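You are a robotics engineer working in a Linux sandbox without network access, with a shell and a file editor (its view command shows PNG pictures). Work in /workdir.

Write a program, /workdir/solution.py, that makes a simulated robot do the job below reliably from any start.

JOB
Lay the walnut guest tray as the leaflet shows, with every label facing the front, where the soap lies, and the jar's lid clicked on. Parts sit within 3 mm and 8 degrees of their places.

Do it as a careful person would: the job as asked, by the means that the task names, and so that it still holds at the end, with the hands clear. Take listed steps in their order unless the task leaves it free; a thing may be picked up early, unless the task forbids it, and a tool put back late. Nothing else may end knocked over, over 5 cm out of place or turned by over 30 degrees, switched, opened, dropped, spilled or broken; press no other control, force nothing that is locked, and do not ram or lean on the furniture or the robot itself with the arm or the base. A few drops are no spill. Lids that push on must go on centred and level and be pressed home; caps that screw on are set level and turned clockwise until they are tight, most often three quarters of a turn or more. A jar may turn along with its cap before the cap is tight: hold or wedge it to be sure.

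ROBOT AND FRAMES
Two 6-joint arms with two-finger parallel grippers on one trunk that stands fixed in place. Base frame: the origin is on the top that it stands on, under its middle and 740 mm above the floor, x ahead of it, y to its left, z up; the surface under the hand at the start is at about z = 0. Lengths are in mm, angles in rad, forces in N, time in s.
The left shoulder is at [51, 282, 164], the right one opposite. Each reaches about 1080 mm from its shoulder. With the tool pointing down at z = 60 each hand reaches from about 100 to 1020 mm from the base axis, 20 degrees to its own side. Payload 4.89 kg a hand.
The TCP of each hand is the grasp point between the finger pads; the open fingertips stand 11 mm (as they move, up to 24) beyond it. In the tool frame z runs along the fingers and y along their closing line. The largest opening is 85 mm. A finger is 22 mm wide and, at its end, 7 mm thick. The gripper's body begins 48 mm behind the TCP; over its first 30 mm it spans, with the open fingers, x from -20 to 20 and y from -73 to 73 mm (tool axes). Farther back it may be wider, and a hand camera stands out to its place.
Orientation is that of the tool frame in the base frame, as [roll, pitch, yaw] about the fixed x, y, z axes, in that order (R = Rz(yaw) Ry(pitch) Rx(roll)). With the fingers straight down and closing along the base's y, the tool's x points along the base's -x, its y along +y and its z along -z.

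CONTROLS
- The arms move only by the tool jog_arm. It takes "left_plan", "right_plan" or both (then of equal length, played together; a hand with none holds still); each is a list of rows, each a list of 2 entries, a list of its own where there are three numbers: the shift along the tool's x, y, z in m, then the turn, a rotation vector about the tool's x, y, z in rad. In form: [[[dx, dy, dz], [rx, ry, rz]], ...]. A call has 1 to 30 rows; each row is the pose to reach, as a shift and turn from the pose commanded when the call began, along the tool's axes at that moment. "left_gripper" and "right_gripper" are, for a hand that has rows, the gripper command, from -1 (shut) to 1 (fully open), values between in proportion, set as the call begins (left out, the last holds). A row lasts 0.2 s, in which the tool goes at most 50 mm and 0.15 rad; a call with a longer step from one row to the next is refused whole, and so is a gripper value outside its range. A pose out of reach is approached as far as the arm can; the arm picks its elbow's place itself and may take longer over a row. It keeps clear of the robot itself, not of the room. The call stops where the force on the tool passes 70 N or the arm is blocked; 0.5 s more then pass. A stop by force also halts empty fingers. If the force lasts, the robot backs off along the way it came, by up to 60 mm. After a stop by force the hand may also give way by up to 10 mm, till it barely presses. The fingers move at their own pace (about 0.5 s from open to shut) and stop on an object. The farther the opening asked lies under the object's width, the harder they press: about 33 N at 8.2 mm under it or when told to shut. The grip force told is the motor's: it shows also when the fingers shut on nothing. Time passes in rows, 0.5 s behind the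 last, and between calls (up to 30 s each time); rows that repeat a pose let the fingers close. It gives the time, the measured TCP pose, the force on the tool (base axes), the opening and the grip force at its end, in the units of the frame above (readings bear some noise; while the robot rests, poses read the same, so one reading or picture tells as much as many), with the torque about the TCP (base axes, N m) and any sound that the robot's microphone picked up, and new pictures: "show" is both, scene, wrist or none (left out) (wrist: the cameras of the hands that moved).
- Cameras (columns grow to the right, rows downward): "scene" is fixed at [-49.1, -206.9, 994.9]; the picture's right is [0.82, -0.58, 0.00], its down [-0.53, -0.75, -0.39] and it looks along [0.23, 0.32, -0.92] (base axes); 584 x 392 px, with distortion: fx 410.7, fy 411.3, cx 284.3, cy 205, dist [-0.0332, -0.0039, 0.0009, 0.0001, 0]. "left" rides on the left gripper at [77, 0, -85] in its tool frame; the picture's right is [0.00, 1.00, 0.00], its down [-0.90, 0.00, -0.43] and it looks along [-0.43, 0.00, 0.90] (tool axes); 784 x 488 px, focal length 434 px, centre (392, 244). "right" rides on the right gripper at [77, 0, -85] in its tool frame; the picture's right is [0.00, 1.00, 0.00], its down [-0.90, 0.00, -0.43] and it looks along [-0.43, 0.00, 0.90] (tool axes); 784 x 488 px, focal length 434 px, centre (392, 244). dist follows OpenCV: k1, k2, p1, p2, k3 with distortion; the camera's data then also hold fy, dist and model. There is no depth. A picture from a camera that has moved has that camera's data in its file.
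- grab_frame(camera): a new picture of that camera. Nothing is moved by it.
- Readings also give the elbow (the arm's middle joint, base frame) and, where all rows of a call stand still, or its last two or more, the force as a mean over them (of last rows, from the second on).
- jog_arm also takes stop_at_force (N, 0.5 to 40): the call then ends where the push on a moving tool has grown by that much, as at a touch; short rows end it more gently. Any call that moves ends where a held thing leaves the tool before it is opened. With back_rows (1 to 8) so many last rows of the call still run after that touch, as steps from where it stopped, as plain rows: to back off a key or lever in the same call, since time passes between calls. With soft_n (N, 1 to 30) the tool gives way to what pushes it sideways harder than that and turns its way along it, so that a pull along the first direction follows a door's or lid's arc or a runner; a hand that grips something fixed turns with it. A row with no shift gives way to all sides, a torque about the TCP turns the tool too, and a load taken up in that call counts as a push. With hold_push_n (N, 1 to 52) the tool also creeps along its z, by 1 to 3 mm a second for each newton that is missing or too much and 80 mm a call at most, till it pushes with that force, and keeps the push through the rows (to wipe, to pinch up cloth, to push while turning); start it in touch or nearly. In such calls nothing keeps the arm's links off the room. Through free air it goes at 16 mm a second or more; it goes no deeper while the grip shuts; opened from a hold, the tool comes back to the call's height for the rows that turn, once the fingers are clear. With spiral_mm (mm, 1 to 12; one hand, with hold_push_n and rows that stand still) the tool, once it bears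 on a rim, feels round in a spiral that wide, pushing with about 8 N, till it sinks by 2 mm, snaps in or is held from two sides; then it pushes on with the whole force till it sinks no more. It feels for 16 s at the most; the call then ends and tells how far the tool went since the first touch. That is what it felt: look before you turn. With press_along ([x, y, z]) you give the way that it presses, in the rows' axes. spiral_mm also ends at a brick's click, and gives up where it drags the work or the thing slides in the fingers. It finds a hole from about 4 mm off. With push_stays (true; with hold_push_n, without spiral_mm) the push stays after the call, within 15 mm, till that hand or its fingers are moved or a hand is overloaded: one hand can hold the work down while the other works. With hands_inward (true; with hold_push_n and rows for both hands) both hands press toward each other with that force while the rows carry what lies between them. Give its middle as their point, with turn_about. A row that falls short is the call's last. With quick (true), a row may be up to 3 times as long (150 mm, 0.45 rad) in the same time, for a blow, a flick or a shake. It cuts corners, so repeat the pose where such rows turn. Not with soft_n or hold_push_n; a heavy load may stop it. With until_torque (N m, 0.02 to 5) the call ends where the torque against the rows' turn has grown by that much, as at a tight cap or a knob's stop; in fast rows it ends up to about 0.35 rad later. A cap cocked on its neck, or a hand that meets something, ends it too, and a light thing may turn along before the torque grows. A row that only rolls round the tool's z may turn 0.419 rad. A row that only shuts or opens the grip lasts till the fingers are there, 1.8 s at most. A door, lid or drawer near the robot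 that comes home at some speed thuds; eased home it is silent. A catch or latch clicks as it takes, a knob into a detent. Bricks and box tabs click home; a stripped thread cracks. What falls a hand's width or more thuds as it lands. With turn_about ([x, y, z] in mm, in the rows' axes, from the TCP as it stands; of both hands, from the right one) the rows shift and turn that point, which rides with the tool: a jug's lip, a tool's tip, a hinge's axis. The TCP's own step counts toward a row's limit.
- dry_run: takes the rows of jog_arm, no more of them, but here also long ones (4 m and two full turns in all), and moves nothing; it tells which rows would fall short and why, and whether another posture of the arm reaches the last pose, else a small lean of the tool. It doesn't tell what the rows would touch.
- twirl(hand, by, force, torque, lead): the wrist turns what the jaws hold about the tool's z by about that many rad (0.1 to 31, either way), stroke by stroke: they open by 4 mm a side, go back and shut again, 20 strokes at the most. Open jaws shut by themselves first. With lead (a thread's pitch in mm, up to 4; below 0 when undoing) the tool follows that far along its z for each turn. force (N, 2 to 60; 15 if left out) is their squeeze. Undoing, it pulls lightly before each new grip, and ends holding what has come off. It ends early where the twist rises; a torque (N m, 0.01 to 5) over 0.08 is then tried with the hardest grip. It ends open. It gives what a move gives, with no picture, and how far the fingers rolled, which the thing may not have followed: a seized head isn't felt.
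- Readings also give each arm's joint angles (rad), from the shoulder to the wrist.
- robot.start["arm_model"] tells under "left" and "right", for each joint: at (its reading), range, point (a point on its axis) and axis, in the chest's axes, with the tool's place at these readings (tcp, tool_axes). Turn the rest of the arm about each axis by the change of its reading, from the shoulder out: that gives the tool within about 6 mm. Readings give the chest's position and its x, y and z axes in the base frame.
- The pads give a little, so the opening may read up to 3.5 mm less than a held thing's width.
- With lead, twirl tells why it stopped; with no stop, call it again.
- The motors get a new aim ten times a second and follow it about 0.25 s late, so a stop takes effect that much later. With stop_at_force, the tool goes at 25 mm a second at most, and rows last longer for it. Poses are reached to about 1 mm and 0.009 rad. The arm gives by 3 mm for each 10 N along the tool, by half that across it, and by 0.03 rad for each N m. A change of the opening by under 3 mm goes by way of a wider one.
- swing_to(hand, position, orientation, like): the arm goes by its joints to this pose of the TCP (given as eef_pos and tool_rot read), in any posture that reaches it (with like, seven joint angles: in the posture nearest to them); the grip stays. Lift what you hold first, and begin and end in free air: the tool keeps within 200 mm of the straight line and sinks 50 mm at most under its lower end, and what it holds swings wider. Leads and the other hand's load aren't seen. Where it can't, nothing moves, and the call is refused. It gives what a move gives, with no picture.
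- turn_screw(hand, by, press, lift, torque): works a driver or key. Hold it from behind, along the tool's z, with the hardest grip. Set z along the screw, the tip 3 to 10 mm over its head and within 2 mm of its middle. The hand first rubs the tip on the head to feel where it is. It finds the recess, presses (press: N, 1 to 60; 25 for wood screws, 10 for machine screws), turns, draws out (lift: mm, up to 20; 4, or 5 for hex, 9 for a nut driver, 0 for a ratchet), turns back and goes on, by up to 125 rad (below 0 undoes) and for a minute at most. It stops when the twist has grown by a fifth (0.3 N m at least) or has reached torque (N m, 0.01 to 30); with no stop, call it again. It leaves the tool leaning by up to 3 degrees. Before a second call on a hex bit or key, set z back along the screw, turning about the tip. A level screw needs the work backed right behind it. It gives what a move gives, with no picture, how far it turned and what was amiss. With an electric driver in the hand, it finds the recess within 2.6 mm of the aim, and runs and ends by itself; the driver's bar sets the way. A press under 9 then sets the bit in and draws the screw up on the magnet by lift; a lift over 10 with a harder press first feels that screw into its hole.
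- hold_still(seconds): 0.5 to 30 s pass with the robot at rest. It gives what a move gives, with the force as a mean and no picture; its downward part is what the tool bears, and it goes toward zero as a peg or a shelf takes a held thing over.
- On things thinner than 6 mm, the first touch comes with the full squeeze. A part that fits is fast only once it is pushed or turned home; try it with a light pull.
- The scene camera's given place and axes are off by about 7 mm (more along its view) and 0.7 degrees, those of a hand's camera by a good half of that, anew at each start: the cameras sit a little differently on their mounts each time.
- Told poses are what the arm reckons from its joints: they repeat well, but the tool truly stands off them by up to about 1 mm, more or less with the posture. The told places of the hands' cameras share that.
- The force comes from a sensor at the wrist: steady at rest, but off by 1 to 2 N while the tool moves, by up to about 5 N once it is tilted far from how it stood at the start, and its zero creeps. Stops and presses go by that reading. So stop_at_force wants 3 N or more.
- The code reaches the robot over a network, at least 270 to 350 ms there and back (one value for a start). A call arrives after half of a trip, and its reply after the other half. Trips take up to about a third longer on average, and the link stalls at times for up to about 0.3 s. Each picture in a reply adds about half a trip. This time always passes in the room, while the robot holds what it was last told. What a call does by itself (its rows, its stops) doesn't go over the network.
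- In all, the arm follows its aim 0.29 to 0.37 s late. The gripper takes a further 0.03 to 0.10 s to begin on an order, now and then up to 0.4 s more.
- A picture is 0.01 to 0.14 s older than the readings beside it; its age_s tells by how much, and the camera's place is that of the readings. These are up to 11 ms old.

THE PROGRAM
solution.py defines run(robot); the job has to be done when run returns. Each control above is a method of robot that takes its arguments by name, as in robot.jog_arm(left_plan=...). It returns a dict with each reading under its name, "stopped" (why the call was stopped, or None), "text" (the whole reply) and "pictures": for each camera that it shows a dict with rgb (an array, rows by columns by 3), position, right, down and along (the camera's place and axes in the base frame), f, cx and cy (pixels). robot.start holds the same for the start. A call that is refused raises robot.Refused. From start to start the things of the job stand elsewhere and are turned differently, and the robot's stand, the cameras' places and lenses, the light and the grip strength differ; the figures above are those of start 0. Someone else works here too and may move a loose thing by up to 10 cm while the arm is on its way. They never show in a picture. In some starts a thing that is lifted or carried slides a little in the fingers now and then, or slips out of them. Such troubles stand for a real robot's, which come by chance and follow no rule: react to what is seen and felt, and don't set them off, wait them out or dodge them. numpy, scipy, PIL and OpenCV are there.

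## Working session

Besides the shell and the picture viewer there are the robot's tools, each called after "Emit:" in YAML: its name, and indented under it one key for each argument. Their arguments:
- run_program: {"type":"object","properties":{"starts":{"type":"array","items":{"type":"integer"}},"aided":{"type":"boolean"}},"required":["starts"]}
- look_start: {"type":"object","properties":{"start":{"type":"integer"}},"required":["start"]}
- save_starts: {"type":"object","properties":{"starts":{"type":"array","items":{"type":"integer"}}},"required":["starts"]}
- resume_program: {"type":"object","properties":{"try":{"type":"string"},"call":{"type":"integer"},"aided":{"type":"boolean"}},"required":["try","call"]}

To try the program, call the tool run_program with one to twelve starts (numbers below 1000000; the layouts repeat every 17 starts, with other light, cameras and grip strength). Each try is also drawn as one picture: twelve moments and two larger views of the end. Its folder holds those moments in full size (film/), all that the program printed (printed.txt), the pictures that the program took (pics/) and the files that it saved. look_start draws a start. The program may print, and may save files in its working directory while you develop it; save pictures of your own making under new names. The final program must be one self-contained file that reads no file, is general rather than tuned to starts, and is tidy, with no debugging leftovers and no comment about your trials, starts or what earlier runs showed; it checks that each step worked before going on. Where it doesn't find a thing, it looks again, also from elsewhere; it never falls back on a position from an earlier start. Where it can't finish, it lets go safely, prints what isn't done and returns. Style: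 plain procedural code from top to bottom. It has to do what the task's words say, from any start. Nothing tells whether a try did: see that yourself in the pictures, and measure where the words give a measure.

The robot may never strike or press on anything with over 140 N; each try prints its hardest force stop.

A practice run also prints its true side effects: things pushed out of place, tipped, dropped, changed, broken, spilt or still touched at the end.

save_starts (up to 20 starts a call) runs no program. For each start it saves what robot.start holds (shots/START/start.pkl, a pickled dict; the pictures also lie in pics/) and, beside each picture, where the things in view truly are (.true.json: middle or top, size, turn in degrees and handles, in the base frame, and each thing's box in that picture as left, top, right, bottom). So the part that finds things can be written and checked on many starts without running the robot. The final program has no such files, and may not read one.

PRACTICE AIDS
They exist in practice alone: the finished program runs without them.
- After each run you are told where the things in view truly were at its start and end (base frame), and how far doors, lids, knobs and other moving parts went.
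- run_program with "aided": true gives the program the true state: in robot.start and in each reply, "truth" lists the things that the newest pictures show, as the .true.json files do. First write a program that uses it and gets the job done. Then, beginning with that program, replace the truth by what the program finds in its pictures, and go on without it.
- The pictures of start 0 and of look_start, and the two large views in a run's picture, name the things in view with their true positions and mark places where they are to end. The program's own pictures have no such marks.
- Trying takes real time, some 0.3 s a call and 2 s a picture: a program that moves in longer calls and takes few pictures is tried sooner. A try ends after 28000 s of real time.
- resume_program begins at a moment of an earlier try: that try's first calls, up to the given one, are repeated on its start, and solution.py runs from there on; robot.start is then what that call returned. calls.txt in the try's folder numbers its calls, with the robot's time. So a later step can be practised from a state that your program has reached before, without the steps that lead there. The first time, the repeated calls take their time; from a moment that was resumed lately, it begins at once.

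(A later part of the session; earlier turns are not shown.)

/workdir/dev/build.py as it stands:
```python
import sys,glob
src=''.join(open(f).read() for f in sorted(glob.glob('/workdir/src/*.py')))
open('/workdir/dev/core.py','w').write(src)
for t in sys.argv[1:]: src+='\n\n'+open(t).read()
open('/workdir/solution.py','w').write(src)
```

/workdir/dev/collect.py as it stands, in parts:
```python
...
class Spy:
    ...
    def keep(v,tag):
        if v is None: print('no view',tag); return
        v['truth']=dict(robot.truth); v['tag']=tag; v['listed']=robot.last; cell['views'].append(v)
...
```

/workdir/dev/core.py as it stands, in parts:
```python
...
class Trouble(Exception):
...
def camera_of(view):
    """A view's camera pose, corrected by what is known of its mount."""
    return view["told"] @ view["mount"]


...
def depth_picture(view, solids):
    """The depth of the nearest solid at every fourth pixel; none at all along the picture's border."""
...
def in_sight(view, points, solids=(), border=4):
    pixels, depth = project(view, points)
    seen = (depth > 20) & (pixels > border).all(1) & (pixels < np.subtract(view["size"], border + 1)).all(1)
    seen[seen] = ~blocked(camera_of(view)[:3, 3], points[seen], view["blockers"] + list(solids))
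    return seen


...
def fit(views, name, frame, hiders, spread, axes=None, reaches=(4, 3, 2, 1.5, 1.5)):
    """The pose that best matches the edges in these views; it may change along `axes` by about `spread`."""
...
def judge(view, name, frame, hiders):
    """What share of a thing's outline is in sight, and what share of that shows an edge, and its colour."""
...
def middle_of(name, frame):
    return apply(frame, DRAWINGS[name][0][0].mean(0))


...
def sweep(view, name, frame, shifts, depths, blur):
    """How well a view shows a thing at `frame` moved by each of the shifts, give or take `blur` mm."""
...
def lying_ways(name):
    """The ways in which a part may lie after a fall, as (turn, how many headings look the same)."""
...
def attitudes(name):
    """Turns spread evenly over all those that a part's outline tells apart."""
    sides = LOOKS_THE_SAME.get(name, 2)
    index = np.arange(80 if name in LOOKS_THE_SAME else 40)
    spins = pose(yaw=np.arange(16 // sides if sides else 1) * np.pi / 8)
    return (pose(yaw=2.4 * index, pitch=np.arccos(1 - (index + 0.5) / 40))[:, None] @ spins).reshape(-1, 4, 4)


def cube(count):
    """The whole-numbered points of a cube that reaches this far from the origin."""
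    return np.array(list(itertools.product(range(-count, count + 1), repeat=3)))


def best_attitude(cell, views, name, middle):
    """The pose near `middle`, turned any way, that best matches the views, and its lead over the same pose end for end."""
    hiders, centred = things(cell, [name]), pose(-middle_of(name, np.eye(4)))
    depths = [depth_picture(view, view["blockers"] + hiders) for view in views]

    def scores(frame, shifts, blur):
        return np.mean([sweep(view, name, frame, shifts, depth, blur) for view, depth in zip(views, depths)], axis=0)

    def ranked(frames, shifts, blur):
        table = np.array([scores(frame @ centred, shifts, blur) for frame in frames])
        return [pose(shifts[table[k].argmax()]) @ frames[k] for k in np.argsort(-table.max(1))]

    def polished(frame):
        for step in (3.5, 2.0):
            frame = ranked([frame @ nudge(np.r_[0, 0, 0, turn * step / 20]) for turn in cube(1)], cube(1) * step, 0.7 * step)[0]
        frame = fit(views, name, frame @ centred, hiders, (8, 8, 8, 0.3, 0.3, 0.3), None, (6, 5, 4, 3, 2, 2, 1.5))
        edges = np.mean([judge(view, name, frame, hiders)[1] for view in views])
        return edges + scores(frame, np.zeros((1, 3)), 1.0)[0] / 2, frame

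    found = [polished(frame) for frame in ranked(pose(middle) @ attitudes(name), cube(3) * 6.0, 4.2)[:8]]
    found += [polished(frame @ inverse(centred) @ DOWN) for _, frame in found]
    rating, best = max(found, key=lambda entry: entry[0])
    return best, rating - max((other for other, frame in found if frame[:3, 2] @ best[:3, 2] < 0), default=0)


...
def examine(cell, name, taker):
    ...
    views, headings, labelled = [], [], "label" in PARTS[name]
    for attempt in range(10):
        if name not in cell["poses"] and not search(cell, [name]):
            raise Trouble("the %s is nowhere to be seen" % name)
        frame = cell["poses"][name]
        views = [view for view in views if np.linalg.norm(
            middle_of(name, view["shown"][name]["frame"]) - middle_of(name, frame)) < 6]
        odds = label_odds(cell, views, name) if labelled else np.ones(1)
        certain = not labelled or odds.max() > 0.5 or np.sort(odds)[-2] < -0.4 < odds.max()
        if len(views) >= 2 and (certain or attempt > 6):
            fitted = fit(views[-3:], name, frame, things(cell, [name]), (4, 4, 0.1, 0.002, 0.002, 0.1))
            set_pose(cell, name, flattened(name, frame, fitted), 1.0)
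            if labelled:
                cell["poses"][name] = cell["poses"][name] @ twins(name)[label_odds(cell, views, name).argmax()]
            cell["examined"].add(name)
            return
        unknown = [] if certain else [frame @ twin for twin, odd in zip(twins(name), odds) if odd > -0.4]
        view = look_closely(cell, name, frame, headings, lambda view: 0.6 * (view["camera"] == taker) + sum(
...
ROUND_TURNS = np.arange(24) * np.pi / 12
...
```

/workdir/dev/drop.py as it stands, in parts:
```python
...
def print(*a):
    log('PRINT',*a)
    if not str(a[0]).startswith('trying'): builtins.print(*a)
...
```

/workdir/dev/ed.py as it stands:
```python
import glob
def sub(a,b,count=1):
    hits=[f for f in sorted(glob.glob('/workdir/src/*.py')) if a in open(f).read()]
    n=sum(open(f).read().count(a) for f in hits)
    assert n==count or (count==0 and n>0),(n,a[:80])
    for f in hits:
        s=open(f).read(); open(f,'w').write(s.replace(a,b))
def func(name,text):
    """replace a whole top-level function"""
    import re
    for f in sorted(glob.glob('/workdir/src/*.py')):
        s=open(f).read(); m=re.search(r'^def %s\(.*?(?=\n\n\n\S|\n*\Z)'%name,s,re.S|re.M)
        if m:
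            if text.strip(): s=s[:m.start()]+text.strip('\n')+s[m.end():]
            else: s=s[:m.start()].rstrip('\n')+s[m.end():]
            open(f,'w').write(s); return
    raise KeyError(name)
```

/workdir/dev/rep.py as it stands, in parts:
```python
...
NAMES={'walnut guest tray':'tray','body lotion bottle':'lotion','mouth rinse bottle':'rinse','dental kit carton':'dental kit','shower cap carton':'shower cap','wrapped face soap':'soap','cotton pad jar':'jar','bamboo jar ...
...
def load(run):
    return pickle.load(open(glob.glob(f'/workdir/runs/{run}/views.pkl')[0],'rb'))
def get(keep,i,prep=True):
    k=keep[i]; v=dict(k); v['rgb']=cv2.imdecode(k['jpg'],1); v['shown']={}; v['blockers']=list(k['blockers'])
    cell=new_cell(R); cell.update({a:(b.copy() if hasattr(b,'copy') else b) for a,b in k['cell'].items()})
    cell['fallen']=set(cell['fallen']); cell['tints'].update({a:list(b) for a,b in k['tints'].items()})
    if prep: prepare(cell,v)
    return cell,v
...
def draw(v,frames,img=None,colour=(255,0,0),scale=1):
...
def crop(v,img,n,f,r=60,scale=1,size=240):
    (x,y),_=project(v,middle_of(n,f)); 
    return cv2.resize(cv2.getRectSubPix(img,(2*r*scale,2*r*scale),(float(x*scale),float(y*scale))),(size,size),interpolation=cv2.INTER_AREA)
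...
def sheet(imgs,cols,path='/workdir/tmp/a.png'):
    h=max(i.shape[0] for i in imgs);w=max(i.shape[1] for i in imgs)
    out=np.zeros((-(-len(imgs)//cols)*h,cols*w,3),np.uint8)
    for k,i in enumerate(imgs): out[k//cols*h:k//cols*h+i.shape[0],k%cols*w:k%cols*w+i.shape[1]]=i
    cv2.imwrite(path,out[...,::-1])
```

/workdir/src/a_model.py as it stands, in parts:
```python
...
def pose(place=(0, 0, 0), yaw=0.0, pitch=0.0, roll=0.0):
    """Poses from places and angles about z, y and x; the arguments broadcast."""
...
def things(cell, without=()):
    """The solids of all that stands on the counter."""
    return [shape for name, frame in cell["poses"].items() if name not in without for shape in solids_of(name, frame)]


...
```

```bash
cd /workdir && cat src/b_motion.py src/g_plan.py
```

```text
# ---------------------------------------------------------------------------------- moving

ROW_SHIFT, ROW_TURN, CALL_ROWS = 42.0, 0.135, 22
TRAVEL_GAP = 10.0
OVER_THINGS = 100.0
HOVER = OVER_THINGS + 16


def tool_now(cell, hand):
    roll, pitch, yaw = cell["reading"][hand + "_tool_rot"]
    return pose(cell["reading"][hand + "_eef_pos"], yaw, pitch, roll)


def joints_now(cell, hand):
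    return solve(hand, tool_now(cell, hand))[0][0]


def opening_now(cell, hand):
    return float(np.clip(cell["reading"][hand + "_gripper_width"], 0, FULL_OPENING))


def load_now(cell, hand):
    """Points of what the hand holds, in the tool frame."""
    if cell["held"][hand] is None:
        return None
    name, in_hand = cell["held"][hand]
    return apply(in_hand, hull_points(name))


def held_width(cell, hand):
    name, in_hand = cell["held"][hand]
    return 2 * PARTS[name]["blocks"][0][int(abs(in_hand[1, 1]) > 0.7)]


def jog(cell, hand, tools, opening=None, **options):
    """One call that takes the tool through these poses and checks that its load stayed; gives the reply."""
    origin = inverse(tool_now(cell, hand))
    changes = [change_of(origin @ tool) for tool in tools]
    options[hand + "_plan"] = [[(change[:3] / 1000).tolist(), change[3:].tolist()] for change in changes]
    if opening is not None:
        options[hand + "_gripper"] = float(np.clip(2 * opening / FULL_OPENING - 1, -1, 1))
    reply = cell["reading"] = cell["robot"].jog_arm(**options)
    cell["heard"] += re.findall(r"heard: (.*)", reply["text"])
    if cell["held"][hand] and (opening_now(cell, hand) < held_width(cell, hand) - 5 or "left the tool" in (reply["stopped"] or "")):
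        name, in_hand = cell["held"][hand]
        cell["held"][hand] = None
        lose(cell, name, tool_now(cell, hand) @ in_hand)
        raise Trouble("the %s slipped out of the fingers" % name)
    return reply


def line(start, goal, step=ROW_SHIFT):
    """Poses along a straight line, without the first."""
    change = change_of(inverse(start) @ goal)
    rows = int(max(np.linalg.norm(change[:3]) / step, np.linalg.norm(change[3:]) / ROW_TURN)) + 1
    return [start @ nudge(change * k / rows) for k in range(1, rows + 1)]


def slide(cell, hand, goal, step=25.0, **options):
    """Go straight to a pose; gives the reason for a stop, if there was one."""
    for _ in range(10):
        tools = line(tool_now(cell, hand), goal, step)
        stopped = jog(cell, hand, tools[:CALL_ROWS], **options)["stopped"]
        if stopped or len(tools) <= CALL_ROWS:
            break
    return stopped


def settle(cell, hand, goal, within=0.3):
    """Correct the small errors that are left after a move."""
    for _ in range(4):
        error = change_of(inverse(tool_now(cell, hand)) @ goal)
        if np.linalg.norm(error[:3]) < within and np.linalg.norm(error[3:]) < within / 80:
            return
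        jog(cell, hand, line(tool_now(cell, hand), goal, 10.0) + [goal])


def set_opening(cell, hand, opening, rows=4):
    jog(cell, hand, [tool_now(cell, hand)] * rows, opening)


def between(start, goal, step=12.0):
    """Joint angles from one posture to another, close enough together for a collision check."""
    return np.linspace(start, goal, 2 + int(np.linalg.norm((goal - start) * JOINT_SWEEP) / step))


def length_of(path):
    return np.linalg.norm(np.diff(path, axis=0) * JOINT_SWEEP, axis=1).sum()


def route(hand, start, goal, swing, gaps, trail):
    """Postures that lead from start to goal, or None; `gaps` gives the clearance of postures, `trail` earlier ones."""
    end_gaps = gaps(np.array([start, goal]))

    def free(a, b):
        joints = between(a, b)
        need = np.full(len(joints), TRAVEL_GAP)
        for end, gap in zip((start, goal), end_gaps):
            need = np.minimum(need, gap - 0.5 + 0.015 * np.linalg.norm((joints - end) * JOINT_SWEEP, axis=1))
        return (gaps(joints[::5]) > need[::5]).all() and (gaps(joints) > need).all()

    if end_gaps[1] < 0:
        return None
    if free(start, goal):
        return [start, goal]
    random = np.random.default_rng(0)
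    ends = links(hand, [start, goal])[0]
    exits = [(0, 0, height) for height in (30, 70, 140, 220)] + list(random.uniform((-150, -150, 0), (150, 150, 200), (20, 3)))
    lifted, reachable = solve(hand, pose(exits)[:, None] @ ends)
    count = 900
    mix = random.uniform(0, 1, (count, 1))
    spread = random.uniform(0.05, 1, (count, 1)) * random.normal(size=(count, 6)) * (0.6, 0.35, 0.35, 0, 0, 1.3)
    drawn = start + mix * (goal - start) + spread
    drawn[:, 3] += spread[:, 1] + spread[:, 2]
    drawn = np.vstack([lifted[reachable], drawn[((drawn > JOINT_LOW) & (drawn < JOINT_HIGH)).all(1)]])
    drawn[:, 0] = np.clip(drawn[:, 0], *swing)
    drawn = sorted(drawn[gaps(drawn) > TRAVEL_GAP], key=lambda via: length_of([start, via, goal]))
    turned_out = [np.r_[end[0] - turn, rest[1:]] for end in (start, goal) for rest in (end, UPRIGHT) for turn in (0.2, 0.45, 0.8)]
    usual = [via for via in trail[:-9:-1] + turned_out if swing[0] < via[0] < swing[1] and gaps(via)[0] > TRAVEL_GAP]
    trees = ([[start]], [[goal]])
    for via in drawn[:15] + usual + drawn[15:40] + drawn[40::4]:
        joined = []
        for tree in trees:
            nearest = sorted(tree, key=lambda branch: length_of([branch[-1], via]))[:2]
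            branch = next((branch for branch in nearest if free(branch[-1], via)), None)
            if branch is not None:
                tree.append(branch + [via])
                joined.append(branch)
        if len(joined) == 2:
            path = joined[0] + [via] + joined[1][::-1]
            short = [0]
            while short[-1] < len(path) - 1:
                short.append(next(k for k in range(len(path) - 1, short[-1], -1)
                                  if k == short[-1] + 1 or free(path[short[-1]], path[k])))
            return [path[k] for k in short]
    return None


def rows_along(hand, path, pace):
    """Tool poses for the rows of a path, with a gentle start and end."""
    tools = links(hand, np.vstack([between(a, b, 3.0) for a, b in zip(path, path[1:])]))[0]
    steps = inverse(tools[:-1]) @ tools[1:]
    effort = np.maximum(np.linalg.norm(steps[:, :3, 3], axis=1) / (ROW_SHIFT * pace),
                        Rotation.from_matrix(steps[:, :3, :3]).magnitude() / ROW_TURN)
    spent = np.r_[0, np.cumsum(effort)]
    shares = np.r_[0.4, np.ones(int(spent[-1] / 0.93) + 1), 0.4]
    marks = np.cumsum(shares) / shares.sum() * spent[-1]
    return tools[np.minimum(np.searchsorted(spent, marks), len(tools) - 1)]


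def swing_range(cell, hand):
    """The turret angles within which the low shoulder housing sweeps over nothing tall or unseen."""
    turns = joints_now(cell, hand)[0] + np.arange(-300, 301) * 0.02
    housing = apply(pose(SHOULDER, yaw=turns), [(0, 110, 0), (0, 145, 0)]) * MIRROR[hand][:3]
    near = np.linalg.norm(housing[:, 1, None, :2] - cell["unseen"][:, :2], axis=-1) < 55
    barred = (near & ~near[300]).any(1)
    for name, frame in cell["poses"].items():
        apart = np.linalg.norm(housing[:, 1, :2] - frame[:2, 3], axis=1)
        barred |= (distance(housing, widened(cell, name), 2 * HOUSING).min(1) < HOUSING + 5) & (apart < apart[300])
    for way in (-1, 1):
        barred |= way * turns > max(way * cell["stops"].get((hand, way), way * np.inf), way * turns[300])
    barred[[0, -1]] = True
    bars = np.flatnonzero(barred)
    low, high = turns[bars[bars < 300].max() + 1] - 1e-3, turns[bars[bars > 300].min() - 1] + 1e-3
    return max(low, JOINT_LOW[0]), min(high, JOINT_HIGH[0])


def postures(hand, tools, swing):
    """Joint angles for tool poses, and which of these the arm can swing to."""
    joints, reachable = solve(hand, tools)
    return joints, reachable & (joints[:, 0] > swing[0]) & (joints[:, 0] < swing[1])


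def back_off(cell, hand, tools):
    """After a move through these poses has met something: go back along them, and swing no farther that way."""
    joints = solve(hand, tools)[0]
    reached = np.linalg.norm((joints - joints_now(cell, hand)) * JOINT_SWEEP, axis=1).argmin()
    way = 1 if joints[:reached + 2, 0].mean() > joints[0, 0] else -1
    cell["stops"][hand, way] = joints[0, 0]
    jog(cell, hand, tools[reached::-1])


def go(cell, hand, goal, opening=None):
    """Take an arm to a posture above the things, if there is a way that keeps clear of all that is known."""
    other = other_hand(hand)
    room, other_joints = room_of(cell), joints_now(cell, other)
    if cell["held"][other]:
        room += [(*shape[:3], 20) for shape in solids_of(cell["held"][other][0], tool_now(cell, other) @ cell["held"][other][1])]
    width, load = max(opening or 0, opening_now(cell, hand)), load_now(cell, hand)
    path = route(hand, joints_now(cell, hand), goal, swing_range(cell, hand),
                 lambda joints: clearance(hand, joints, width, room, load, cell["floor"], other_joints), cell["trails"][hand])
    if path is None:
        return False
    cell["trails"][hand] += path[:-1]
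    tools = rows_along(hand, path, 0.7 if cell["held"][hand] else 1.0)
    for part in np.array_split(tools, -(-len(tools) // CALL_ROWS)):
        origin, reply = tool_now(cell, hand), jog(cell, hand, part, opening)
        if reply["stopped"] or re.search(hand + "[a-z ]* leant on", reply["text"]):
            back_off(cell, hand, np.array([origin, *part]))
            return False
        if np.linalg.norm(tool_now(cell, hand)[:3, 3] - part[-1][:3, 3]) > 12:
            return False
    return True


def stand_upright(cell, hand):
    return go(cell, hand, np.r_[joints_now(cell, hand)[0], UPRIGHT[1:]])


def stand_by(cell, hand, goals, opening):
    """The postures in which the other arm leaves room for these postures, with that room, the best first."""
    other = other_hand(hand)
    now = joints_now(cell, other)
    turns = np.unique(np.clip(np.r_[now[0], np.arange(-2.4, 2.0, 0.4)], *swing_range(cell, other)))
    options = np.array([(turn, *posture[1:]) for turn in turns for posture in (UPRIGHT, LEANING_BACK)])
    options = options[clearance(other, options, FULL_OPENING, ENVELOPE) > 3]
    balls, rated = arm_balls(hand, goals, opening), []
    for option in sorted(options, key=lambda option: length_of([now, option])):
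        rated.append((min(gap_between_arms(hand, balls, option).min(), 30), option))
        if rated[-1][0] == 30:
            break
    return sorted((entry for entry in rated if entry[0] > 4), key=lambda entry: -entry[0])


def travel(cell, hand, tools, opening=None):
    """Take the tool to the first of these poses, with the other arm out of the way of them all, if that can be done."""
    goals, reachable = postures(hand, tools, swing_range(cell, hand))
    if not reachable.all():
        return False
    other = other_hand(hand)
    for _, aside in stand_by(cell, hand, goals, opening or opening_now(cell, hand))[:2]:
        made_room = np.abs(aside - joints_now(cell, other)).max() < 0.05 or go(cell, other, aside)
        if (made_room or (stand_upright(cell, hand) and go(cell, other, aside))) and go(cell, hand, goals[0], opening):
            return True
    return False


def rise(cell, hand):
    """Lift a hand straight up until it and its load are above the things."""
    tool = tool_now(cell, hand)
    centres, radii, link = arm_balls(hand, joints_now(cell, hand), opening_now(cell, hand), load_now(cell, hand))
    height = HOVER - (centres[0, :, 2] - radii)[link > 6].min()
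    if height > 4 and slide(cell, hand, raised(tool, height)):
        raise Trouble("the %s hand was stopped as it rose" % hand)


# ---------------------------------------------------------------------------------- choosing grips

TILTS = (0.0, 0.3, -0.3, 0.55, -0.55, 0.8, -0.8)
TILTS_IF_LYING = TILTS + (1.05, -1.05, 1.3, -1.3, np.pi / 2, -np.pi / 2, 1.85, -1.85, 2.1, -2.1)
ON_ITS_SIDES = pose(pitch=np.array([1, -1, 0, 0]) * np.pi / 2, roll=np.array([0, 0, 1, -1]) * np.pi / 2)
FINGER_PLAY, WIDE_PLAY = 8.0, 13.0
GRIP_GAP = 1.5
SHALLOW_GRIP = 8.0
ROUND_TURNS = np.arange(24) * np.pi / 12


def place_of(cell, name):
    """Where a part belongs."""
    if name == "lid":
        return raised(cell["poses"]["jar"], JAR_HEIGHT - LID_PLUG)
    return cell["poses"]["tray"] @ pose((*PARTS[name]["place"], POCKET_FLOOR))


def grips(name, frame):
    """The ways to hold a part that rests at `frame`: tool poses in its frame, widths, and (yaw, tilt, tips' height)."""
    half_x, half_y = PARTS[name]["blocks"][0][:2]
    yaws = ROUND_TURNS if is_round(name) else np.arange(4) * np.pi / 2
    tilts = TILTS if abs(frame[2, 2]) > 0.7 else TILTS_IF_LYING
    ways = np.array(list(itertools.product(yaws, tilts, PARTS[name]["grips"])))
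    yaw, tilt, height = ways.T
    widths = 2 * np.where(np.abs(np.cos(yaw)) > 0.5, half_y, half_x)
    along, sideways = np.eye(3)[2], np.round(frame[2, :3]) * (1, 1, 0)
    pads = (height + 11 * np.abs(np.sin(tilt)) + PAD_MIDDLE * np.cos(tilt))[:, None] * along
    pads += sideways * max(19 - np.abs(sideways) @ (half_x, half_y, 0), 0)
    tools = pose(pads, yaw, tilt) @ DOWN @ pose((PAD_MIDDLE - tip_reach(widths))[:, None] * along)
    if frame[2, 2] < -0.7:
        tools = pose(along * PARTS[name]["blocks"][0][3]) @ DOWN @ tools
    return tools, widths, ways


def column(tools, name, frame):
    """Tool poses from a hover, in which a part that rested at `frame` clears all others, down to the grip."""
    hover = HOVER - min(apply(frame, hull_points(name))[:, 2].min(), 12)
    return np.stack([raised(tools, height) for height in (hover, 65, 35, 15, 0)], -3)


def grip_gaps(cell, hand, name, frame, in_part, widths):
    """For grips of a part at `frame`, the least gap on the way down to each; -1 where there is no way."""
    tools = frame @ in_part
    joints, reachable = postures(hand, column(tools, name, frame), swing_range(cell, hand))
    joints, reachable = joints.reshape(len(tools), -1, 6), reachable.reshape(len(tools), -1).all(1)
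    reachable &= (np.ptp(joints[..., 5], axis=1) < 1) & (tools[:, 2, 2] < -0.5)
    room, gaps = room_of(cell, [name]), np.full(len(tools), -1.0)
    for width in np.unique(widths[reachable]):
        chosen = reachable & (widths == width)
        around = clearance(hand, joints[chosen].reshape(-1, 6), width + FINGER_PLAY, room).reshape(chosen.sum(), -1)
        balls = hand_balls(width + FINGER_PLAY)
        own = distance(apply(tools[chosen], balls[:, :3]), solids_of(name, frame)) - balls[:, 3]
        closes = clearance(hand, joints[chosen, -1], width, room) > -0.5
        gaps[chosen] = np.where(closes & (own.min(1) > 2), (around - (8, 4, 2, 0, 0)).min(1), -1)
    return gaps


def room_beside(cell, hand, name, table, index):
    """How much room the other arm can leave for one grip of a table."""
    if (hand, index) not in table["rooms"]:
        tools = column(table["frame"] @ table["grips"][index], name, table["frame"])
        options = stand_by(cell, hand, solve(hand, tools)[0], table["widths"][index] + FINGER_PLAY)
        table["rooms"][hand, index] = options[0][0] if options else 0
    return table["rooms"][hand, index]


def grip_table(cell, name, frame, taken_from=None):
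    """The grips of a part at `frame`, with their gaps for each hand; those that have failed get none."""
    in_part, widths, ways = grips(name, frame if taken_from is None else taken_from)
    gaps = {hand: grip_gaps(cell, hand, name, frame, in_part, widths) for hand in HANDS}
    for hand, tool in cell["failed"].get(name, []):
        gaps[hand][np.abs((frame @ in_part - tool)[:, :3] * (1, 1, 1, 0.01)).max((1, 2)) < 0.2] = -1
    return dict(frame=frame, grips=in_part, widths=widths, ways=ways, gaps=gaps, rooms={})


def best_grip(cell, name, start, goal):
    """The best hand and grip to take a part from one pose to another, given as grip tables, or None."""
    ways, may_turn = start["ways"], is_round(name) and start["frame"][2, 2] > 0.7 and start is not goal
    pairs = (ways[:, None, 1:] == ways[:, 1:]).all(2) if may_turn else np.eye(len(ways), dtype=bool)
    leans = [np.arccos(np.clip(-(table["frame"] @ table["grips"])[:, 2, 2], -1, 1)) for table in (start, goal)]
    costs = leans[0] ** 2 + leans[1] ** 2 + ways[:, 2] / 100 + 2 * (PARTS[name]["blocks"][0][3] - ways[:, 2] < SHALLOW_GRIP)
    options, plans = [], []
    for hand in HANDS:
        gaps = start["gaps"][hand], goal["gaps"][hand]
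        for first, second in np.argwhere(pairs & (np.minimum.outer(*gaps) > GRIP_GAP)):
            cost = costs[first] + 3 / gaps[0][first] + 3 / gaps[1][second] + 40 * cell["errors"][hand]
            options.append((cost, hand, first, second))
    for cost, hand, first, second in sorted(options):
        if plans and cost > min(plan["cost"] for plan in plans):
            break
        room = room_beside(cell, hand, name, start, first)
        room = room and min(room, room_beside(cell, hand, name, goal, second))
        if room > 0:
            plans.append(dict(name=name, hand=hand, grip=start["grips"][first], width=start["widths"][first],
                              cost=cost + 12 / room - 0.4))
    return min(plans, key=lambda plan: plan["cost"], default=None)


def free_spots(cell, name, turn=np.eye(4)):
    """Poses on the open counter between the things, where a part can be set down for a new grip."""
    x, y = np.mgrid[-60:400:15, -400:400:15].reshape(2, -1)
    spots = np.c_[x, y, np.full(len(x), 3.0)]
    counter = cv2.convexHull(np.array(cell["stood"], np.float32))
    spots = spots[[cv2.pointPolygonTest(counter, (float(x), float(y)), False) >= 0 for x, y, _ in spots]]
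    solids = room_of(cell, [name]) + MAST + PEDESTALS["left"] + PEDESTALS["right"]
    low, high = distance(spots, solids, 70), distance(spots + (0, 0, 60), solids, 110)
    room = np.minimum(low + 40, high) * (low > np.linalg.norm(apply(turn, hull_points(name))[:, :2], axis=1).max() + 8)
    chosen = []
    for index in np.argsort(-room)[:np.count_nonzero(room)]:
        if all(np.linalg.norm(spots[index] - spot) > 45 for spot in chosen):
            chosen.append(spots[index])
    return [pose((*spot[:2], 0), yaw) @ turn for spot in chosen[:8] for yaw in np.arange(0, 2 * np.pi, np.pi / 3)]


def is_within_reach(cell, name):
    """Whether a part can be gripped both where it is and in its place."""
    tables = (grip_table(cell, name, frame) for frame in (cell["poses"][name], place_of(cell, name)))
    return all(best_grip(cell, name, table, table) for table in tables)


def plans_to_spots(cell, start, name, turn=np.eye(4)):
    """Plans that take a part from the pose of a grip table to one free spot after another."""
    for spot in free_spots(cell, name, turn):
        plan = best_grip(cell, name, start, grip_table(cell, name, spot, start["frame"]))
        if plan:
            yield dict(plan, spot=spot)


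def plan_move(cell, name):
    """A hand and grip that take a part to its place, or else to a spot from which another grip does better."""
    if not is_within_reach(cell, name):
        return None
    frame = cell["poses"][name]
    start, goal = grip_table(cell, name, frame), grip_table(cell, name, place_of(cell, name))
    direct = frame[2, 2] > 0.99 and best_grip(cell, name, start, goal)
    if direct and direct["cost"] < 2.4:
        return direct
    plans = [direct] if direct else []
    for first in plans_to_spots(cell, start, name):
        second = best_grip(cell, name, grip_table(cell, name, first["spot"]), goal)
        if second:
            plans.append(dict(first, cost=first["cost"] + second["cost"] + 0.3))
        if len(plans) > 5:
            break
    if not plans and frame[2, 2] < 0.7:
        side = grounded(name, ON_ITS_SIDES[np.argmax(ON_ITS_SIDES[:, 2, :3] @ frame[2, :3])])
        plans = itertools.islice((plan for plan in plans_to_spots(cell, start, name, side)
                                  if any(plans_to_spots(cell, grip_table(cell, name, plan["spot"]), name))), 3)
    return min(plans, key=lambda plan: plan["cost"], default=None)


def supposing(cell, changes):
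    """The cell as it would be with some parts elsewhere, or gone where their pose is None."""
    return cell | {"poses": {name: frame for name, frame in (cell["poses"] | changes).items() if frame is not None}}


def plan_clearing(cell, name):
    """A plan that sets aside one of the fewest loose parts that keep the hands from this one, or None."""
    loose = [part for part in PARTS if part != name and part in cell["poses"] and part not in cell["placed"]]
    for group in itertools.chain(*(itertools.combinations(loose, count) for count in (1, 2))):
        gone = dict.fromkeys(group)
        for part in group if is_within_reach(supposing(cell, gone), name) else ():
            for plan in plans_to_spots(cell, grip_table(cell, part, cell["poses"][part]), part):
                if is_within_reach(supposing(cell, gone | {part: plan["spot"]}), name):
                    return plan
    return None
```

```bash
cd /workdir && python dev/build.py dev/drop.py && cat > tmp/t9.py <<'EOF'
import sys; sys.path.insert(0,'/workdir/dev')
from rep import *
imgs=[]
for spec in sys.argv[1:]:
    run,name,ids=spec.split(':'); keep=load(run); last=None; ids=eval(ids); V=[]
    for i in range(len(keep)):
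        t=[t for t in keep[i]['truth'] or [] if NAMES.get(t['name'])==name]
        last=t[0] if t else last
        if i not in ids or len(V)>=3: continue
        cell,v=get(keep,i); c=np.array(last['centre'])
        if in_sight(v,c[None],things(cell,[name]),border=30)[0] and np.linalg.norm(camera_of(v)[:3,3]-c)<(700 if len(ids)<5 else 400): V.append(v); cc=cell; tr=last
    print(tr)
    f,lead=best_attitude(cc,V,name,np.array(tr['centre'])+(8,-7,-5)); hid=things(cc,[name])
    g=pose(tr['centre'],np.radians(tr['yaw']),np.radians(tr['tilt']))@pose((0,0,-15))
    depths = [depth_picture(view, view["blockers"] + hid) for view in V]
    g2=fit(V, name, g, hid, (8, 8, 8, 0.3, 0.3, 0.3), None, (6, 5, 4, 3, 2, 2, 1.5))
    for h in f,g,g2:
        print(middle_of(name,h),h[2,2],[np.round(judge(v,name,h,hid),2) for v in V],[[round(sweep(v,name,h,np.zeros((1,3)),d,b)[0],2) for v,d in zip(V,depths)] for b in (1,4.2)])
    for v in V:
        im=draw(v,{name:f},scale=3); im=draw(v,{name:g},im,(0,0,255),3); imgs.append(crop(v,im,name,g,70,3,360))
sheet(imgs,3)
EOF
timeout 300 python tmp/t9.py "027_start138:soap:[62,63,64]" "027_start140:soap:[57,58,59]"
```

```text
{'name': 'wrapped face soap', 'centre': [277.0, 386.0, 15.0], 'size': [58.0, 36.0, 30.0], 'yaw': -178.0, 'tilt': 180, 'foot_top_z': [0.0, 30.0]}
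[277.91 386.85  14.4 ] -0.14307513511137665 [array([1.  , 0.73, 0.49]), array([1.  , 0.72, 0.64]), array([1.  , 0.59, 1.  ])] [[np.float64(0.96), np.float64(0.83), np.float64(1.79)], [np.float64(1.02), np.float64(1.08), np.float64(1.82)]]
[277. 386.  15.] -1.0 [array([1.  , 0.79, 0.45]), array([1.  , 0.37, 0.68]), array([1.  , 0.41, 0.99])] [[np.float64(1.12), np.float64(1.37), np.float64(1.79)], [np.float64(1.27), np.float64(1.27), np.float64(1.82)]]
[277.53 386.93  15.56] -0.9998998262187989 [array([1.  , 0.98, 0.47]), array([1.  , 1.  , 0.73]), array([1., 1., 1.])] [[np.float64(1.16), np.float64(1.38), np.float64(1.82)], [np.float64(1.28), np.float64(1.28), np.float64(1.82)]]
{'name': 'wrapped face soap', 'centre': [184.0, 139.0, 19.0], 'size': [58.0, 36.0, 30.0], 'yaw': -12.0, 'tilt': 0, 'foot_top_z': [4.0, 34.0]}
[184.43 140.79  22.58] -0.3560924034513723 [array([0.98, 0.51, 0.73]), array([1.  , 0.65, 0.6 ]), array([0.97, 0.7 , 0.77])] [[np.float64(1.39), np.float64(1.34), np.float64(1.42)], [np.float64(1.73), np.float64(1.81), np.float64(1.71)]]
[184. 139.  19.] 0.9999999999999999 [array([1.  , 0.91, 0.43]), array([1.  , 0.69, 0.95]), array([1.  , 0.72, 0.99])] [[np.float64(0.92), np.float64(1.3), np.float64(1.35)], [np.float64(1.14), np.float64(1.36), np.float64(1.37)]]
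[183.56 138.47  19.13] 0.9999879346049392 [array([1.  , 0.96, 0.52]), array([1.  , 0.83, 0.99]), array([1.  , 0.77, 0.99])] [[np.float64(1.0), np.float64(1.35), np.float64(1.37)], [np.float64(1.14), np.float64(1.36), np.float64(1.39)]]
```

View /workdir/tmp/a.png

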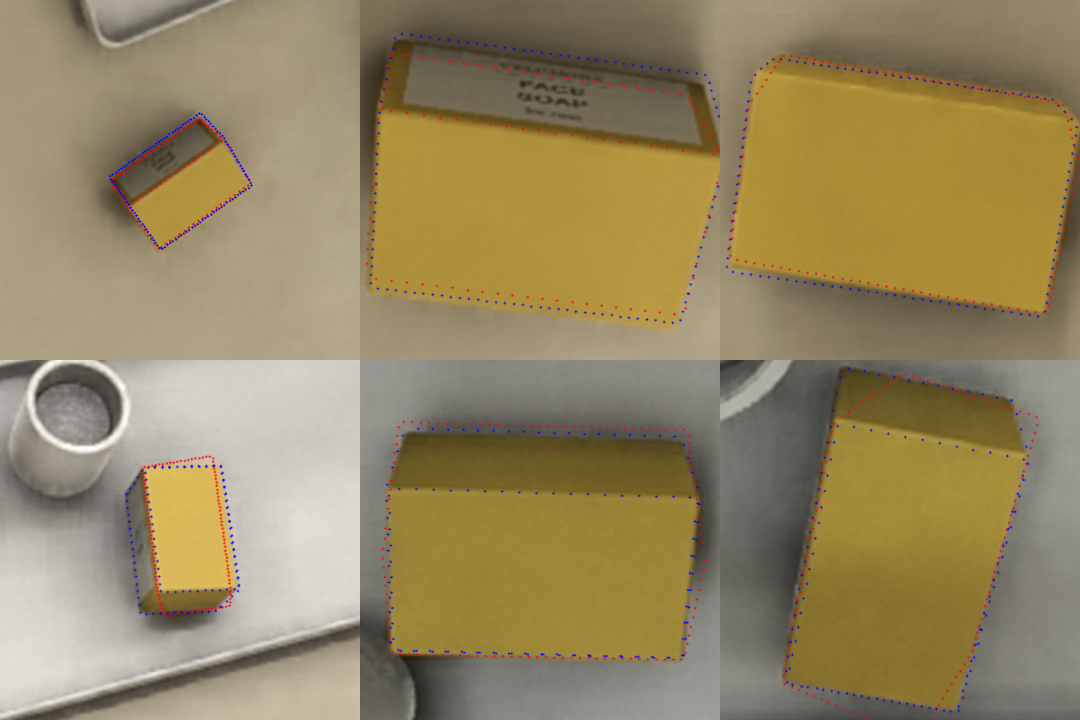

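```bash
cd /workdir && python - <<'EOF'
import sys; sys.path.insert(0,'dev')
from ed import *
sub('''    found = [polished(frame) for frame in ranked(pose(middle) @ attitudes(name), cube(3) * 6.0, 4.2)[:8]]
''','''    flat = [(pose(yaw=ROUND_TURNS) @ turn, 1) for turn, _ in [(np.eye(4), 0)] + lying_ways(name)]
    found = [polished(frame) for turns, count in [(attitudes(name), 7)] + flat
             for frame in ranked(pose(middle) @ turns, cube(3) * 6.0, 4.2)[:count]]
''')
EOF
python dev/build.py dev/drop.py && timeout 400 python tmp/t8.py "027_start138:soap:[62,63,64]" "027_start140:soap:[57,58,59]"; cat dev/drop.py; cat dev/dig2.sh
```

```text
138 soap [277.0, 386.0, 15.0] tilt 180 ['r', 'r', 'r'] 9 s [277.5 386.9  15. ] 179 180 lead 0.22 [1.   1.   0.72]
138 soap [277.0, 386.0, 15.0] tilt 180 ['r', 'r', 'r'] 8 s [288.  397.6  13.7] 126 126 lead 0.46 [1.   0.51 0.9 ]
[ 1.3  -0.15  0.47 -0.15] [-1. -1.  1.  1.]
140 soap [184.0, 139.0, 19.0] tilt 0 ['r', 'l', 'l'] 8 s [183.6 138.5  19. ] 179 180 lead 0.24 [1.   1.   0.99]
140 soap [184.0, 139.0, 19.0] tilt 0 ['r', 'l', 'l'] 8 s [209.1 145.9  16.9] 125 125 lead 0.12 [0.75 0.3  0.46]
[-0.87  0.43 -1.01  0.44] [-1. -1.  1.  1.]
import pickle,time,traceback,builtins,functools
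NAMES={'walnut guest tray':'tray','body lotion bottle':'lotion','mouth rinse bottle':'rinse','dental kit carton':'dental kit','shower cap carton':'shower cap','wrapped face soap':'soap','cotton pad jar':'jar','bamboo jar lid':'lid','guest tray leaflet':'leaflet','white supply tray':'supply'}
CAP=900; LOG=open('log.txt','w'); KEEP=[]; CUR={}
np.set_printoptions(suppress=True,precision=2,linewidth=170)
def log(*a): builtins.print(*a,file=LOG,flush=True)
def print(*a):
    log('PRINT',*a)
    if not str(a[0]).startswith('trying'): builtins.print(*a)
class Spy:
    def __init__(s,robot): s.r=robot; s.start=robot.start; s.Refused=robot.Refused; s.n=0; s.odd=0; s.last=robot.start.get('truth')
    def __getattr__(s,n):
        def f(**k):
            if s.n>CAP or s.odd>25: raise RuntimeError('call cap')
            o=getattr(s.r,n)(**k); s.n+=1
            if n not in ('grab_frame','dry_run'):
                odd=[l for l in o['text'].split('\n') if not re.match(r'(clock|left_|right_|chest|left joints|right joints|head pan|stops so|truth|hardest press)',l) and 'by as much as was asked' not in l]
                if odd: log('  !',s.n,o['clock'],odd)
                if 'out of reach' in o['text']: s.odd+=1; log('     joints',*[(np.delete(o[h+'_joint angles'],2),solve(h,pose(o[h+'_eef_pos'],*o[h+'_tool_rot'][::-1]))[0][0]) for h in HANDS if h+'_plan' in k])
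            if o.get('pictures'): s.last=o.get('truth')
            if 'spiral_mm' in k: log('  SPIRAL',k['spiral_mm'])
            return o
        return f
STACK=[]
def traced(name,show=lambda r:''):
    g=globals(); inner=g[name]
    def f(cell,*a,**k):
        STACK.append(name); t=time.process_time()
        try:
            r=inner(cell,*a,**k)
            log(' '*len(STACK)+name,*[x for x in a if isinstance(x,str)],'->',show(r),'| call',cell['robot'].n,'clock',cell['reading']['clock'],'cpu',round(time.process_time()-t))
            return r
        finally: STACK.pop()
    g[name]=f
for n_ in('examine','take','put_in_place','confirm','press_lid','recover','survey','sharpen','overview'): traced(n_)
for n_ in('calibrate','set_down'): traced(n_,str)
for n_ in('plan_move','plan_clearing'): traced(n_,lambda p:p and (p['name'],p['hand'],round(float(p['cost']),2),'tilt',round(float(np.arccos(min(1,abs(p['grip'][2,2])))),2),p['spot'][:3,3] if 'spot' in p else ''))
_study,_lose,_place,_mount,_run,_new=study,lose,is_in_place,solve_mount,run,new_cell
def study(cell,view):
    before=dict(cell['poses']); held=dict(cell['held']); again='truth' in view
    if not again:
        view['truth']=cell['robot'].last
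        KEEP.append({k:v for k,v in view.items() if k not in('rgb','shown')}|dict(jpg=cv2.imencode('.png',view['rgb'])[1],mount=view['mount'].copy(),blockers=list(view['blockers']),stack=list(STACK),call=cell['robot'].n,tints={k:v[:1500] for k,v in cell['tints'].items() if k==view['camera']},cell={k:(v.copy() if hasattr(v,'copy') else v) for k,v in cell.items() if k in('poses','doubts','fallen','placed','held','errors','examined','last seen')}))
    _study(cell,view); notes=[]
    for n,f in cell['poses'].items():
        if n not in before: notes.append(f'+{n}{f[:3,3].round()}'+('' if f[2,2]>.9 else 'LYING'))
        elif np.linalg.norm(f[:3,3]-before[n][:3,3])>max(8,2*KEEP[-1]['cell']['doubts'].get(n,0)): notes.append(f'MOVED {n}{(f-before[n])[:3,3].round()}')
    for h,x in held.items():
        if x and cell['held'][h] and h==view['camera']: notes.append(f"held{change_of(cell['held'][h][1]@inverse(x[1]))[:3].round(1)}"+('' if x[0] in view['shown'] else 'UNSEEN'))
    for t in view['truth'] or []:
        n=NAMES.get(t['name'])
        if n in view['shown'] and n in cell['poses']:
            e=np.linalg.norm(cell['poses'][n][:2,3]-t['centre'][:2])
            if t['tilt']<5 and e>2.5+1.5*cell['doubts'][n]: notes.append(f"ERR {n} {e:.0f}/{cell['doubts'][n]:.0f}")
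            if n in cell['examined'] and 'label' in PARTS[n] and t['tilt']<5 and abs((np.degrees(yaw_of(cell['poses'][n]))-t['yaw']+180)%360-180)>6: notes.append(f"YAWERR {n} {np.degrees(yaw_of(cell['poses'][n])):.0f} {t['yaw']}")
    log('      view',len(KEEP)-1,'again' if again else '',view['camera'][0],STACK[-1:],''.join(n[:2] for n in view['shown']),*notes)
    return view
def lose(cell,name,frame): log('  LOSE',name,frame[:3,3]); _lose(cell,name,frame)
def is_in_place(cell,view,name):
    r=_place(cell,view,name)
    if not r: log('      inplace',name,r)
    return r
def solve_mount(cell,views,name):
    r=_mount(cell,views,name); log('      mount',change_of(r[0])*(1,1,1,57,57,57),'miss',r[2]); return r
def run(robot):
    try: _run(Spy(robot))
    except Exception as e: log(traceback.format_exc()); builtins.print('EXC',repr(e)[:150])
    pickle.dump(KEEP,open('views.pkl','wb'))
CAP=1300; PATIENCE=5000
_jog=jog; DROP={}
traced('carry',lambda r:r is not None)
def jog(cell,hand,tools,opening=None,**o):
    if not DROP:
        r=DROP['r']=np.random.default_rng(int(abs(cell['robot'].start['pictures']['scene']['position'][0])*1000))
        DROP['todo']=['jar','lid']+list(r.choice(list(PARTS)[:5],2,replace=False))
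    r=DROP['r']; held=cell['held'][hand]
    if held and STACK[-1:]==['carry'] and held[0] in DROP['todo'] and len(tools)>=7 and not o:
        DROP['todo'].remove(held[0]); k=int(r.integers(1,len(tools)-5)); w=held_width(cell,hand)
        _jog(cell,hand,tools[:k]); cell['held'][hand]=None
        _jog(cell,hand,tools[k:k+4],w+6); f=tool_now(cell,hand)@held[1]
        set_opening(cell,hand,w-9); log('  DROPPED',held[0],f[:3,3]); lose(cell,held[0],f)
        raise Trouble('the %s slipped out of the fingers'%held[0])
    return _jog(cell,hand,tools,opening,**o)
#!/bin/bash
for d in /workdir/runs/$1; do
echo "== $(basename $d): $(grep -c ' view ' $d/log.txt) views, $(grep -c SPIRAL $d/log.txt) spirals, $(tail -1 $d/calls.txt | cut -d' ' -f1-3)"
sed -n '/survey ->/,$p;/leant/p' $d/log.txt | grep -E "PRINT|LOSE|ERR|UNSEEN|LYING|DROPPED| \+[a-z]|out of reach|Error|inplace.*False|set_down.*False|plan_move.*None|^  ! " | grep -v -E "it sank and bears|heard: snap'\]|guest tray is laid|where the push|touch|slipped out|heard: thud'\]|ERR (supply|leaflet)" | sed 's/^ *//; s/PRINT trying again: /> /' | awk '/^DROPPED/{print; skip=1; next} /^LOSE/&&skip{skip=0; next} {print}' | uniq | cut -c1-${2:-130} | head -${3:-22}
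done
```

```bash
cd /workdir && python - <<'EOF'
import sys; sys.path.insert(0,'dev')
from ed import *
sub('''        certain = not labelled or odds.max() > 0.5 or np.sort(odds)[-2] < -0.4 < odds.max()
''','''        second, first = np.sort(np.r_[-1, odds])[-2:]
        certain = first > max(0.5, second + 0.4) or second < -0.4 < first
''')
EOF
python dev/build.py dev/drop.py
```

```text
(no output)
```

Emit:
run_program:
  starts: [138,139,147,141]
  aided: true

```text
start 138: the program ran to its end; ended at 2280 s after 810 calls; force stops 0; side effects: gt soap was dropped, not set down; gt jar was dropped, not set down; picture: runs/028_start138/film.png
truly, at the start (base frame, mm): walnut guest tray middle [191.0, -200.0, 11.0], turned -93.0 degrees; body lotion bottle middle [288.0, 246.0, 41.0], turned 55.0 degrees; mouth rinse bottle middle [212.0, 77.0, 45.0], turned -12.0 degrees; dental kit carton middle [379.0, 384.0, 45.0], turned -52.0 degrees; shower cap carton middle [126.0, 7.0, 31.0], turned 164.0 degrees; wrapped face soap middle [153.0, 267.0, 19.0], turned -102.0 degrees; cotton pad jar middle [134.0, 164.0, 27.0], turned -102.0 degrees; bamboo jar lid middle [101.0, 93.0, 13.0], turned -151.0 degrees; guest tray leaflet middle [491.0, -28.0, 133.0], turned -88.0 degrees
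truly, at the end (base frame, mm): walnut guest tray middle [192.0, -200.0, 11.0], turned -93.0 degrees; body lotion bottle middle [213.0, 134.0, 24.0], turned 168.0 degrees; mouth rinse bottle middle [225.0, -157.0, 47.0], turned -93.0 degrees; dental kit carton middle [221.0, -222.0, 51.0], turned -92.0 degrees; shower cap carton middle [219.0, -291.0, 37.0], turned -93.0 degrees; wrapped face soap middle [159.0, -253.0, 21.0], turned -93.0 degrees; cotton pad jar middle [168.0, -129.0, 29.0], turned 54.0 degrees; bamboo jar lid middle [168.0, -129.0, 55.0], turned -116.0 degrees
Not done: the lotion is not in its place

start 139: the program ran to its end; ended at 1875 s after 694 calls; force stops 0; side effects: none; picture: runs/028_start139/film.png
truly, at the start (base frame, mm): walnut guest tray middle [167.0, -161.0, 11.0], turned -92.0 degrees; body lotion bottle middle [-20.0, 264.0, 41.0], turned -84.0 degrees; mouth rinse bottle middle [369.0, 212.0, 41.0], turned 126.0 degrees; shower cap carton middle [330.0, 334.0, 31.0], turned -89.0 degrees; wrapped face soap middle [141.0, 260.0, 19.0], turned -107.0 degrees; cotton pad jar middle [125.0, 176.0, 27.0], turned -90.0 degrees; bamboo jar lid middle [126.0, 86.0, 13.0], turned -90.0 degrees; guest tray leaflet middle [408.0, -105.0, 133.0], turned -107.0 degrees
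truly, at the end (base frame, mm): walnut guest tray middle [168.0, -157.0, 11.0], turned -93.0 degrees; body lotion bottle middle [-31.0, 340.0, 15.0], turned -29.0 degrees; mouth rinse bottle middle [202.0, -115.0, 47.0], turned -93.0 degrees; dental kit carton middle [198.0, -180.0, 51.0], turned -93.0 degrees; shower cap carton middle [194.0, -248.0, 37.0], turned -93.0 degrees; wrapped face soap middle [134.0, -210.0, 21.0], turned -93.0 degrees; cotton pad jar middle [144.0, -84.0, 29.0], turned 1.0 degrees; bamboo jar lid middle [144.0, -84.0, 55.0], turned 16.0 degrees
Not done: the lotion is not in its place

start 147: the program ran to its end; ended at 1687 s after 644 calls; force stops 0; side effects: gt rinse was dropped, not set down; gt soap was dropped, not set down; gt jar was dropped, not set down; picture: runs/028_start147/film.png
truly, at the start (base frame, mm): walnut guest tray middle [150.0, -143.0, 11.0], turned -85.0 degrees; body lotion bottle middle [87.0, 98.0, 41.0], turned -6.0 degrees; mouth rinse bottle middle [258.0, -30.0, 41.0], turned 164.0 degrees; dental kit carton middle [-7.0, 298.0, 45.0], turned 38.0 degrees; shower cap carton middle [272.0, 370.0, 31.0], turned 31.0 degrees; wrapped face soap middle [212.0, 243.0, 19.0], turned -88.0 degrees; cotton pad jar middle [217.0, 145.0, 27.0], turned -173.0 degrees; bamboo jar lid middle [212.0, 71.0, 13.0], turned 37.0 degrees; guest tray leaflet middle [478.0, -62.0, 133.0], turned -81.0 degrees
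truly, at the end (base frame, mm): walnut guest tray middle [149.0, -142.0, 11.0], turned -85.0 degrees; body lotion bottle middle [170.0, -42.0, 47.0], turned -85.0 degrees; mouth rinse bottle middle [176.0, -94.0, 47.0], turned -85.0 degrees; dental kit carton middle [180.0, -159.0, 51.0], turned -85.0 degrees; shower cap carton middle [187.0, -229.0, 37.0], turned -85.0 degrees; wrapped face soap middle [123.0, -200.0, 21.0], turned 95.0 degrees; cotton pad jar middle [115.0, -74.0, 29.0], turned 54.0 degrees; bamboo jar lid middle [115.0, -74.0, 54.0], turned 116.0 degrees
The guest tray is laid.

start 141: the program ran to its end; ended at 2329 s after 854 calls; force stops 0; side effects: none; picture: runs/028_start141/film.png
truly, at the start (base frame, mm): walnut guest tray middle [135.0, -121.0, 11.0], turned -97.0 degrees; body lotion bottle middle [283.0, 259.0, 41.0], turned 156.0 degrees; dental kit carton middle [169.0, 97.0, 49.0], turned -112.0 degrees; shower cap carton middle [264.0, 80.0, 31.0], turned 150.0 degrees; wrapped face soap middle [98.0, 249.0, 19.0], turned 37.0 degrees; cotton pad jar middle [110.0, 180.0, 27.0], turned -84.0 degrees; bamboo jar lid middle [105.0, 65.0, 13.0], turned 141.0 degrees; guest tray leaflet middle [496.0, 3.0, 133.0], turned -90.0 degrees
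truly, at the end (base frame, mm): walnut guest tray middle [135.0, -117.0, 11.0], turned -97.0 degrees; body lotion bottle middle [178.0, -23.0, 47.0], turned -97.0 degrees; mouth rinse bottle middle [172.0, -76.0, 47.0], turned -98.0 degrees; dental kit carton middle [163.0, -140.0, 51.0], turned -97.0 degrees; shower cap carton middle [154.0, -210.0, 37.0], turned -97.0 degrees; wrapped face soap middle [98.0, -168.0, 21.0], turned -96.0 degrees; cotton pad jar middle [115.0, -44.0, 29.0], turned 84.0 degrees; bamboo jar lid middle [115.0, -44.0, 54.0], turned -63.0 degrees
The guest tray is laid.
```

```bash
cd /workdir && dev/dig2.sh "028_*" 150 45
```

```text
== 028_start138: 199 views, 0 spirals, 810 2279.6 s
DROPPED lotion [298.4  145.64 145.3 ]
DROPPED soap [327.3  317.93 118.2 ]
! 467 1325.7 ['stopped in row 5 (left hand): the held thing left the tool; the commanded pose is now the measured one']
LOSE soap [389.6  303.96 133.36]
! 516 1471.7 ['stopped in row 5 (left hand): the held thing left the tool; the commanded pose is now the measured one']
LOSE soap [390.18 303.98 134.64]
! 552 1580.1 ['stopped in row 5 (left hand): the held thing left the tool; the commanded pose is now the measured one']
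LOSE soap [396.76 312.8  115.8 ]
! 586 1677.9 ['heard: thud', 'stopped in row 16 (left hand): the held thing left the tool; the commanded pose is now the measured one']
LOSE soap [ 254.84 -201.08  176.8 ]
DROPPED jar [170.17  66.97 139.2 ]
DROPPED lid [140.52  -2.   145.78]
PRINT Not done: the lotion is not in its place
== 028_start139: 156 views, 1 spirals, 694 1875.0 s
plan_move lotion -> None | call 49 clock 128.1 cpu 0
plan_move lotion -> None | call 57 clock 152.7 cpu 0
DROPPED dental kit [350.47 225.82 245.42]
! 117 317.1 ['stopped in row 5 (right hand): the held thing left the tool; the commanded pose is now the measured one']
LOSE lotion [-19.67 264.45 115.4 ]
plan_move lotion -> None | call 153 clock 427.2 cpu 0
plan_move lotion -> None | call 168 clock 475.6 cpu 0
LOSE jar [125.25 177.12 116.3 ]
DROPPED jar [275.49 290.75 138.94]
DROPPED lid [132.79  21.28 135.09]
view 130  l ['set_down'] lo held[0. 0. 0.]UNSEEN
plan_move lotion -> None | call 686 clock 1851.8 cpu 0
plan_move lotion -> None | call 689 clock 1859.7 cpu 0
PRINT Not done: the lotion is not in its place
== 028_start141: 193 views, 2 spirals, 854 2329.3 s
DROPPED lotion [265.43 187.25 135.9 ]
DROPPED dental kit [177.46 -85.39 132.3 ]
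> the dental kit has slid too far in the fingers
DROPPED jar [123.92  96.4  130.6 ]
LOSE lid [104.91  65.79   4.  ]
DROPPED lid [104.7   32.79 119.94]
LOSE lid [ 94.25 172.29  24.63]
LOSE lid [ 93.38 173.07  23.41]
inplace lid False
LOSE lid [116.66 -43.2   45.  ]
== 028_start147: 150 views, 3 spirals, 644 1686.9 s
view 15  r ['examine'] trrisoliloja MOVED jar[7. 7. 0.] ERR rinse 9/4
DROPPED rinse [240.17 -42.96 118.  ]
LOSE rinse [246.11 -37.14   0.  ]
view 59  l ['calibrate'] li MOVED lid[ 2. 10. -0.] ERR lid 10/5
view 64  l ['calibrate'] tr ERR tray 7/3
view 65  l ['calibrate'] tr ERR tray 7/2
DROPPED soap [228.    22.58 184.47]
! 390 1009.4 ['stopped in row 5 (right hand): the held thing left the tool; the commanded pose is now the measured one']
LOSE soap [295.44  71.15 113.68]
DROPPED jar [195.05  88.96 129.9 ]
DROPPED lid [135.79 -51.65 152.66]
```

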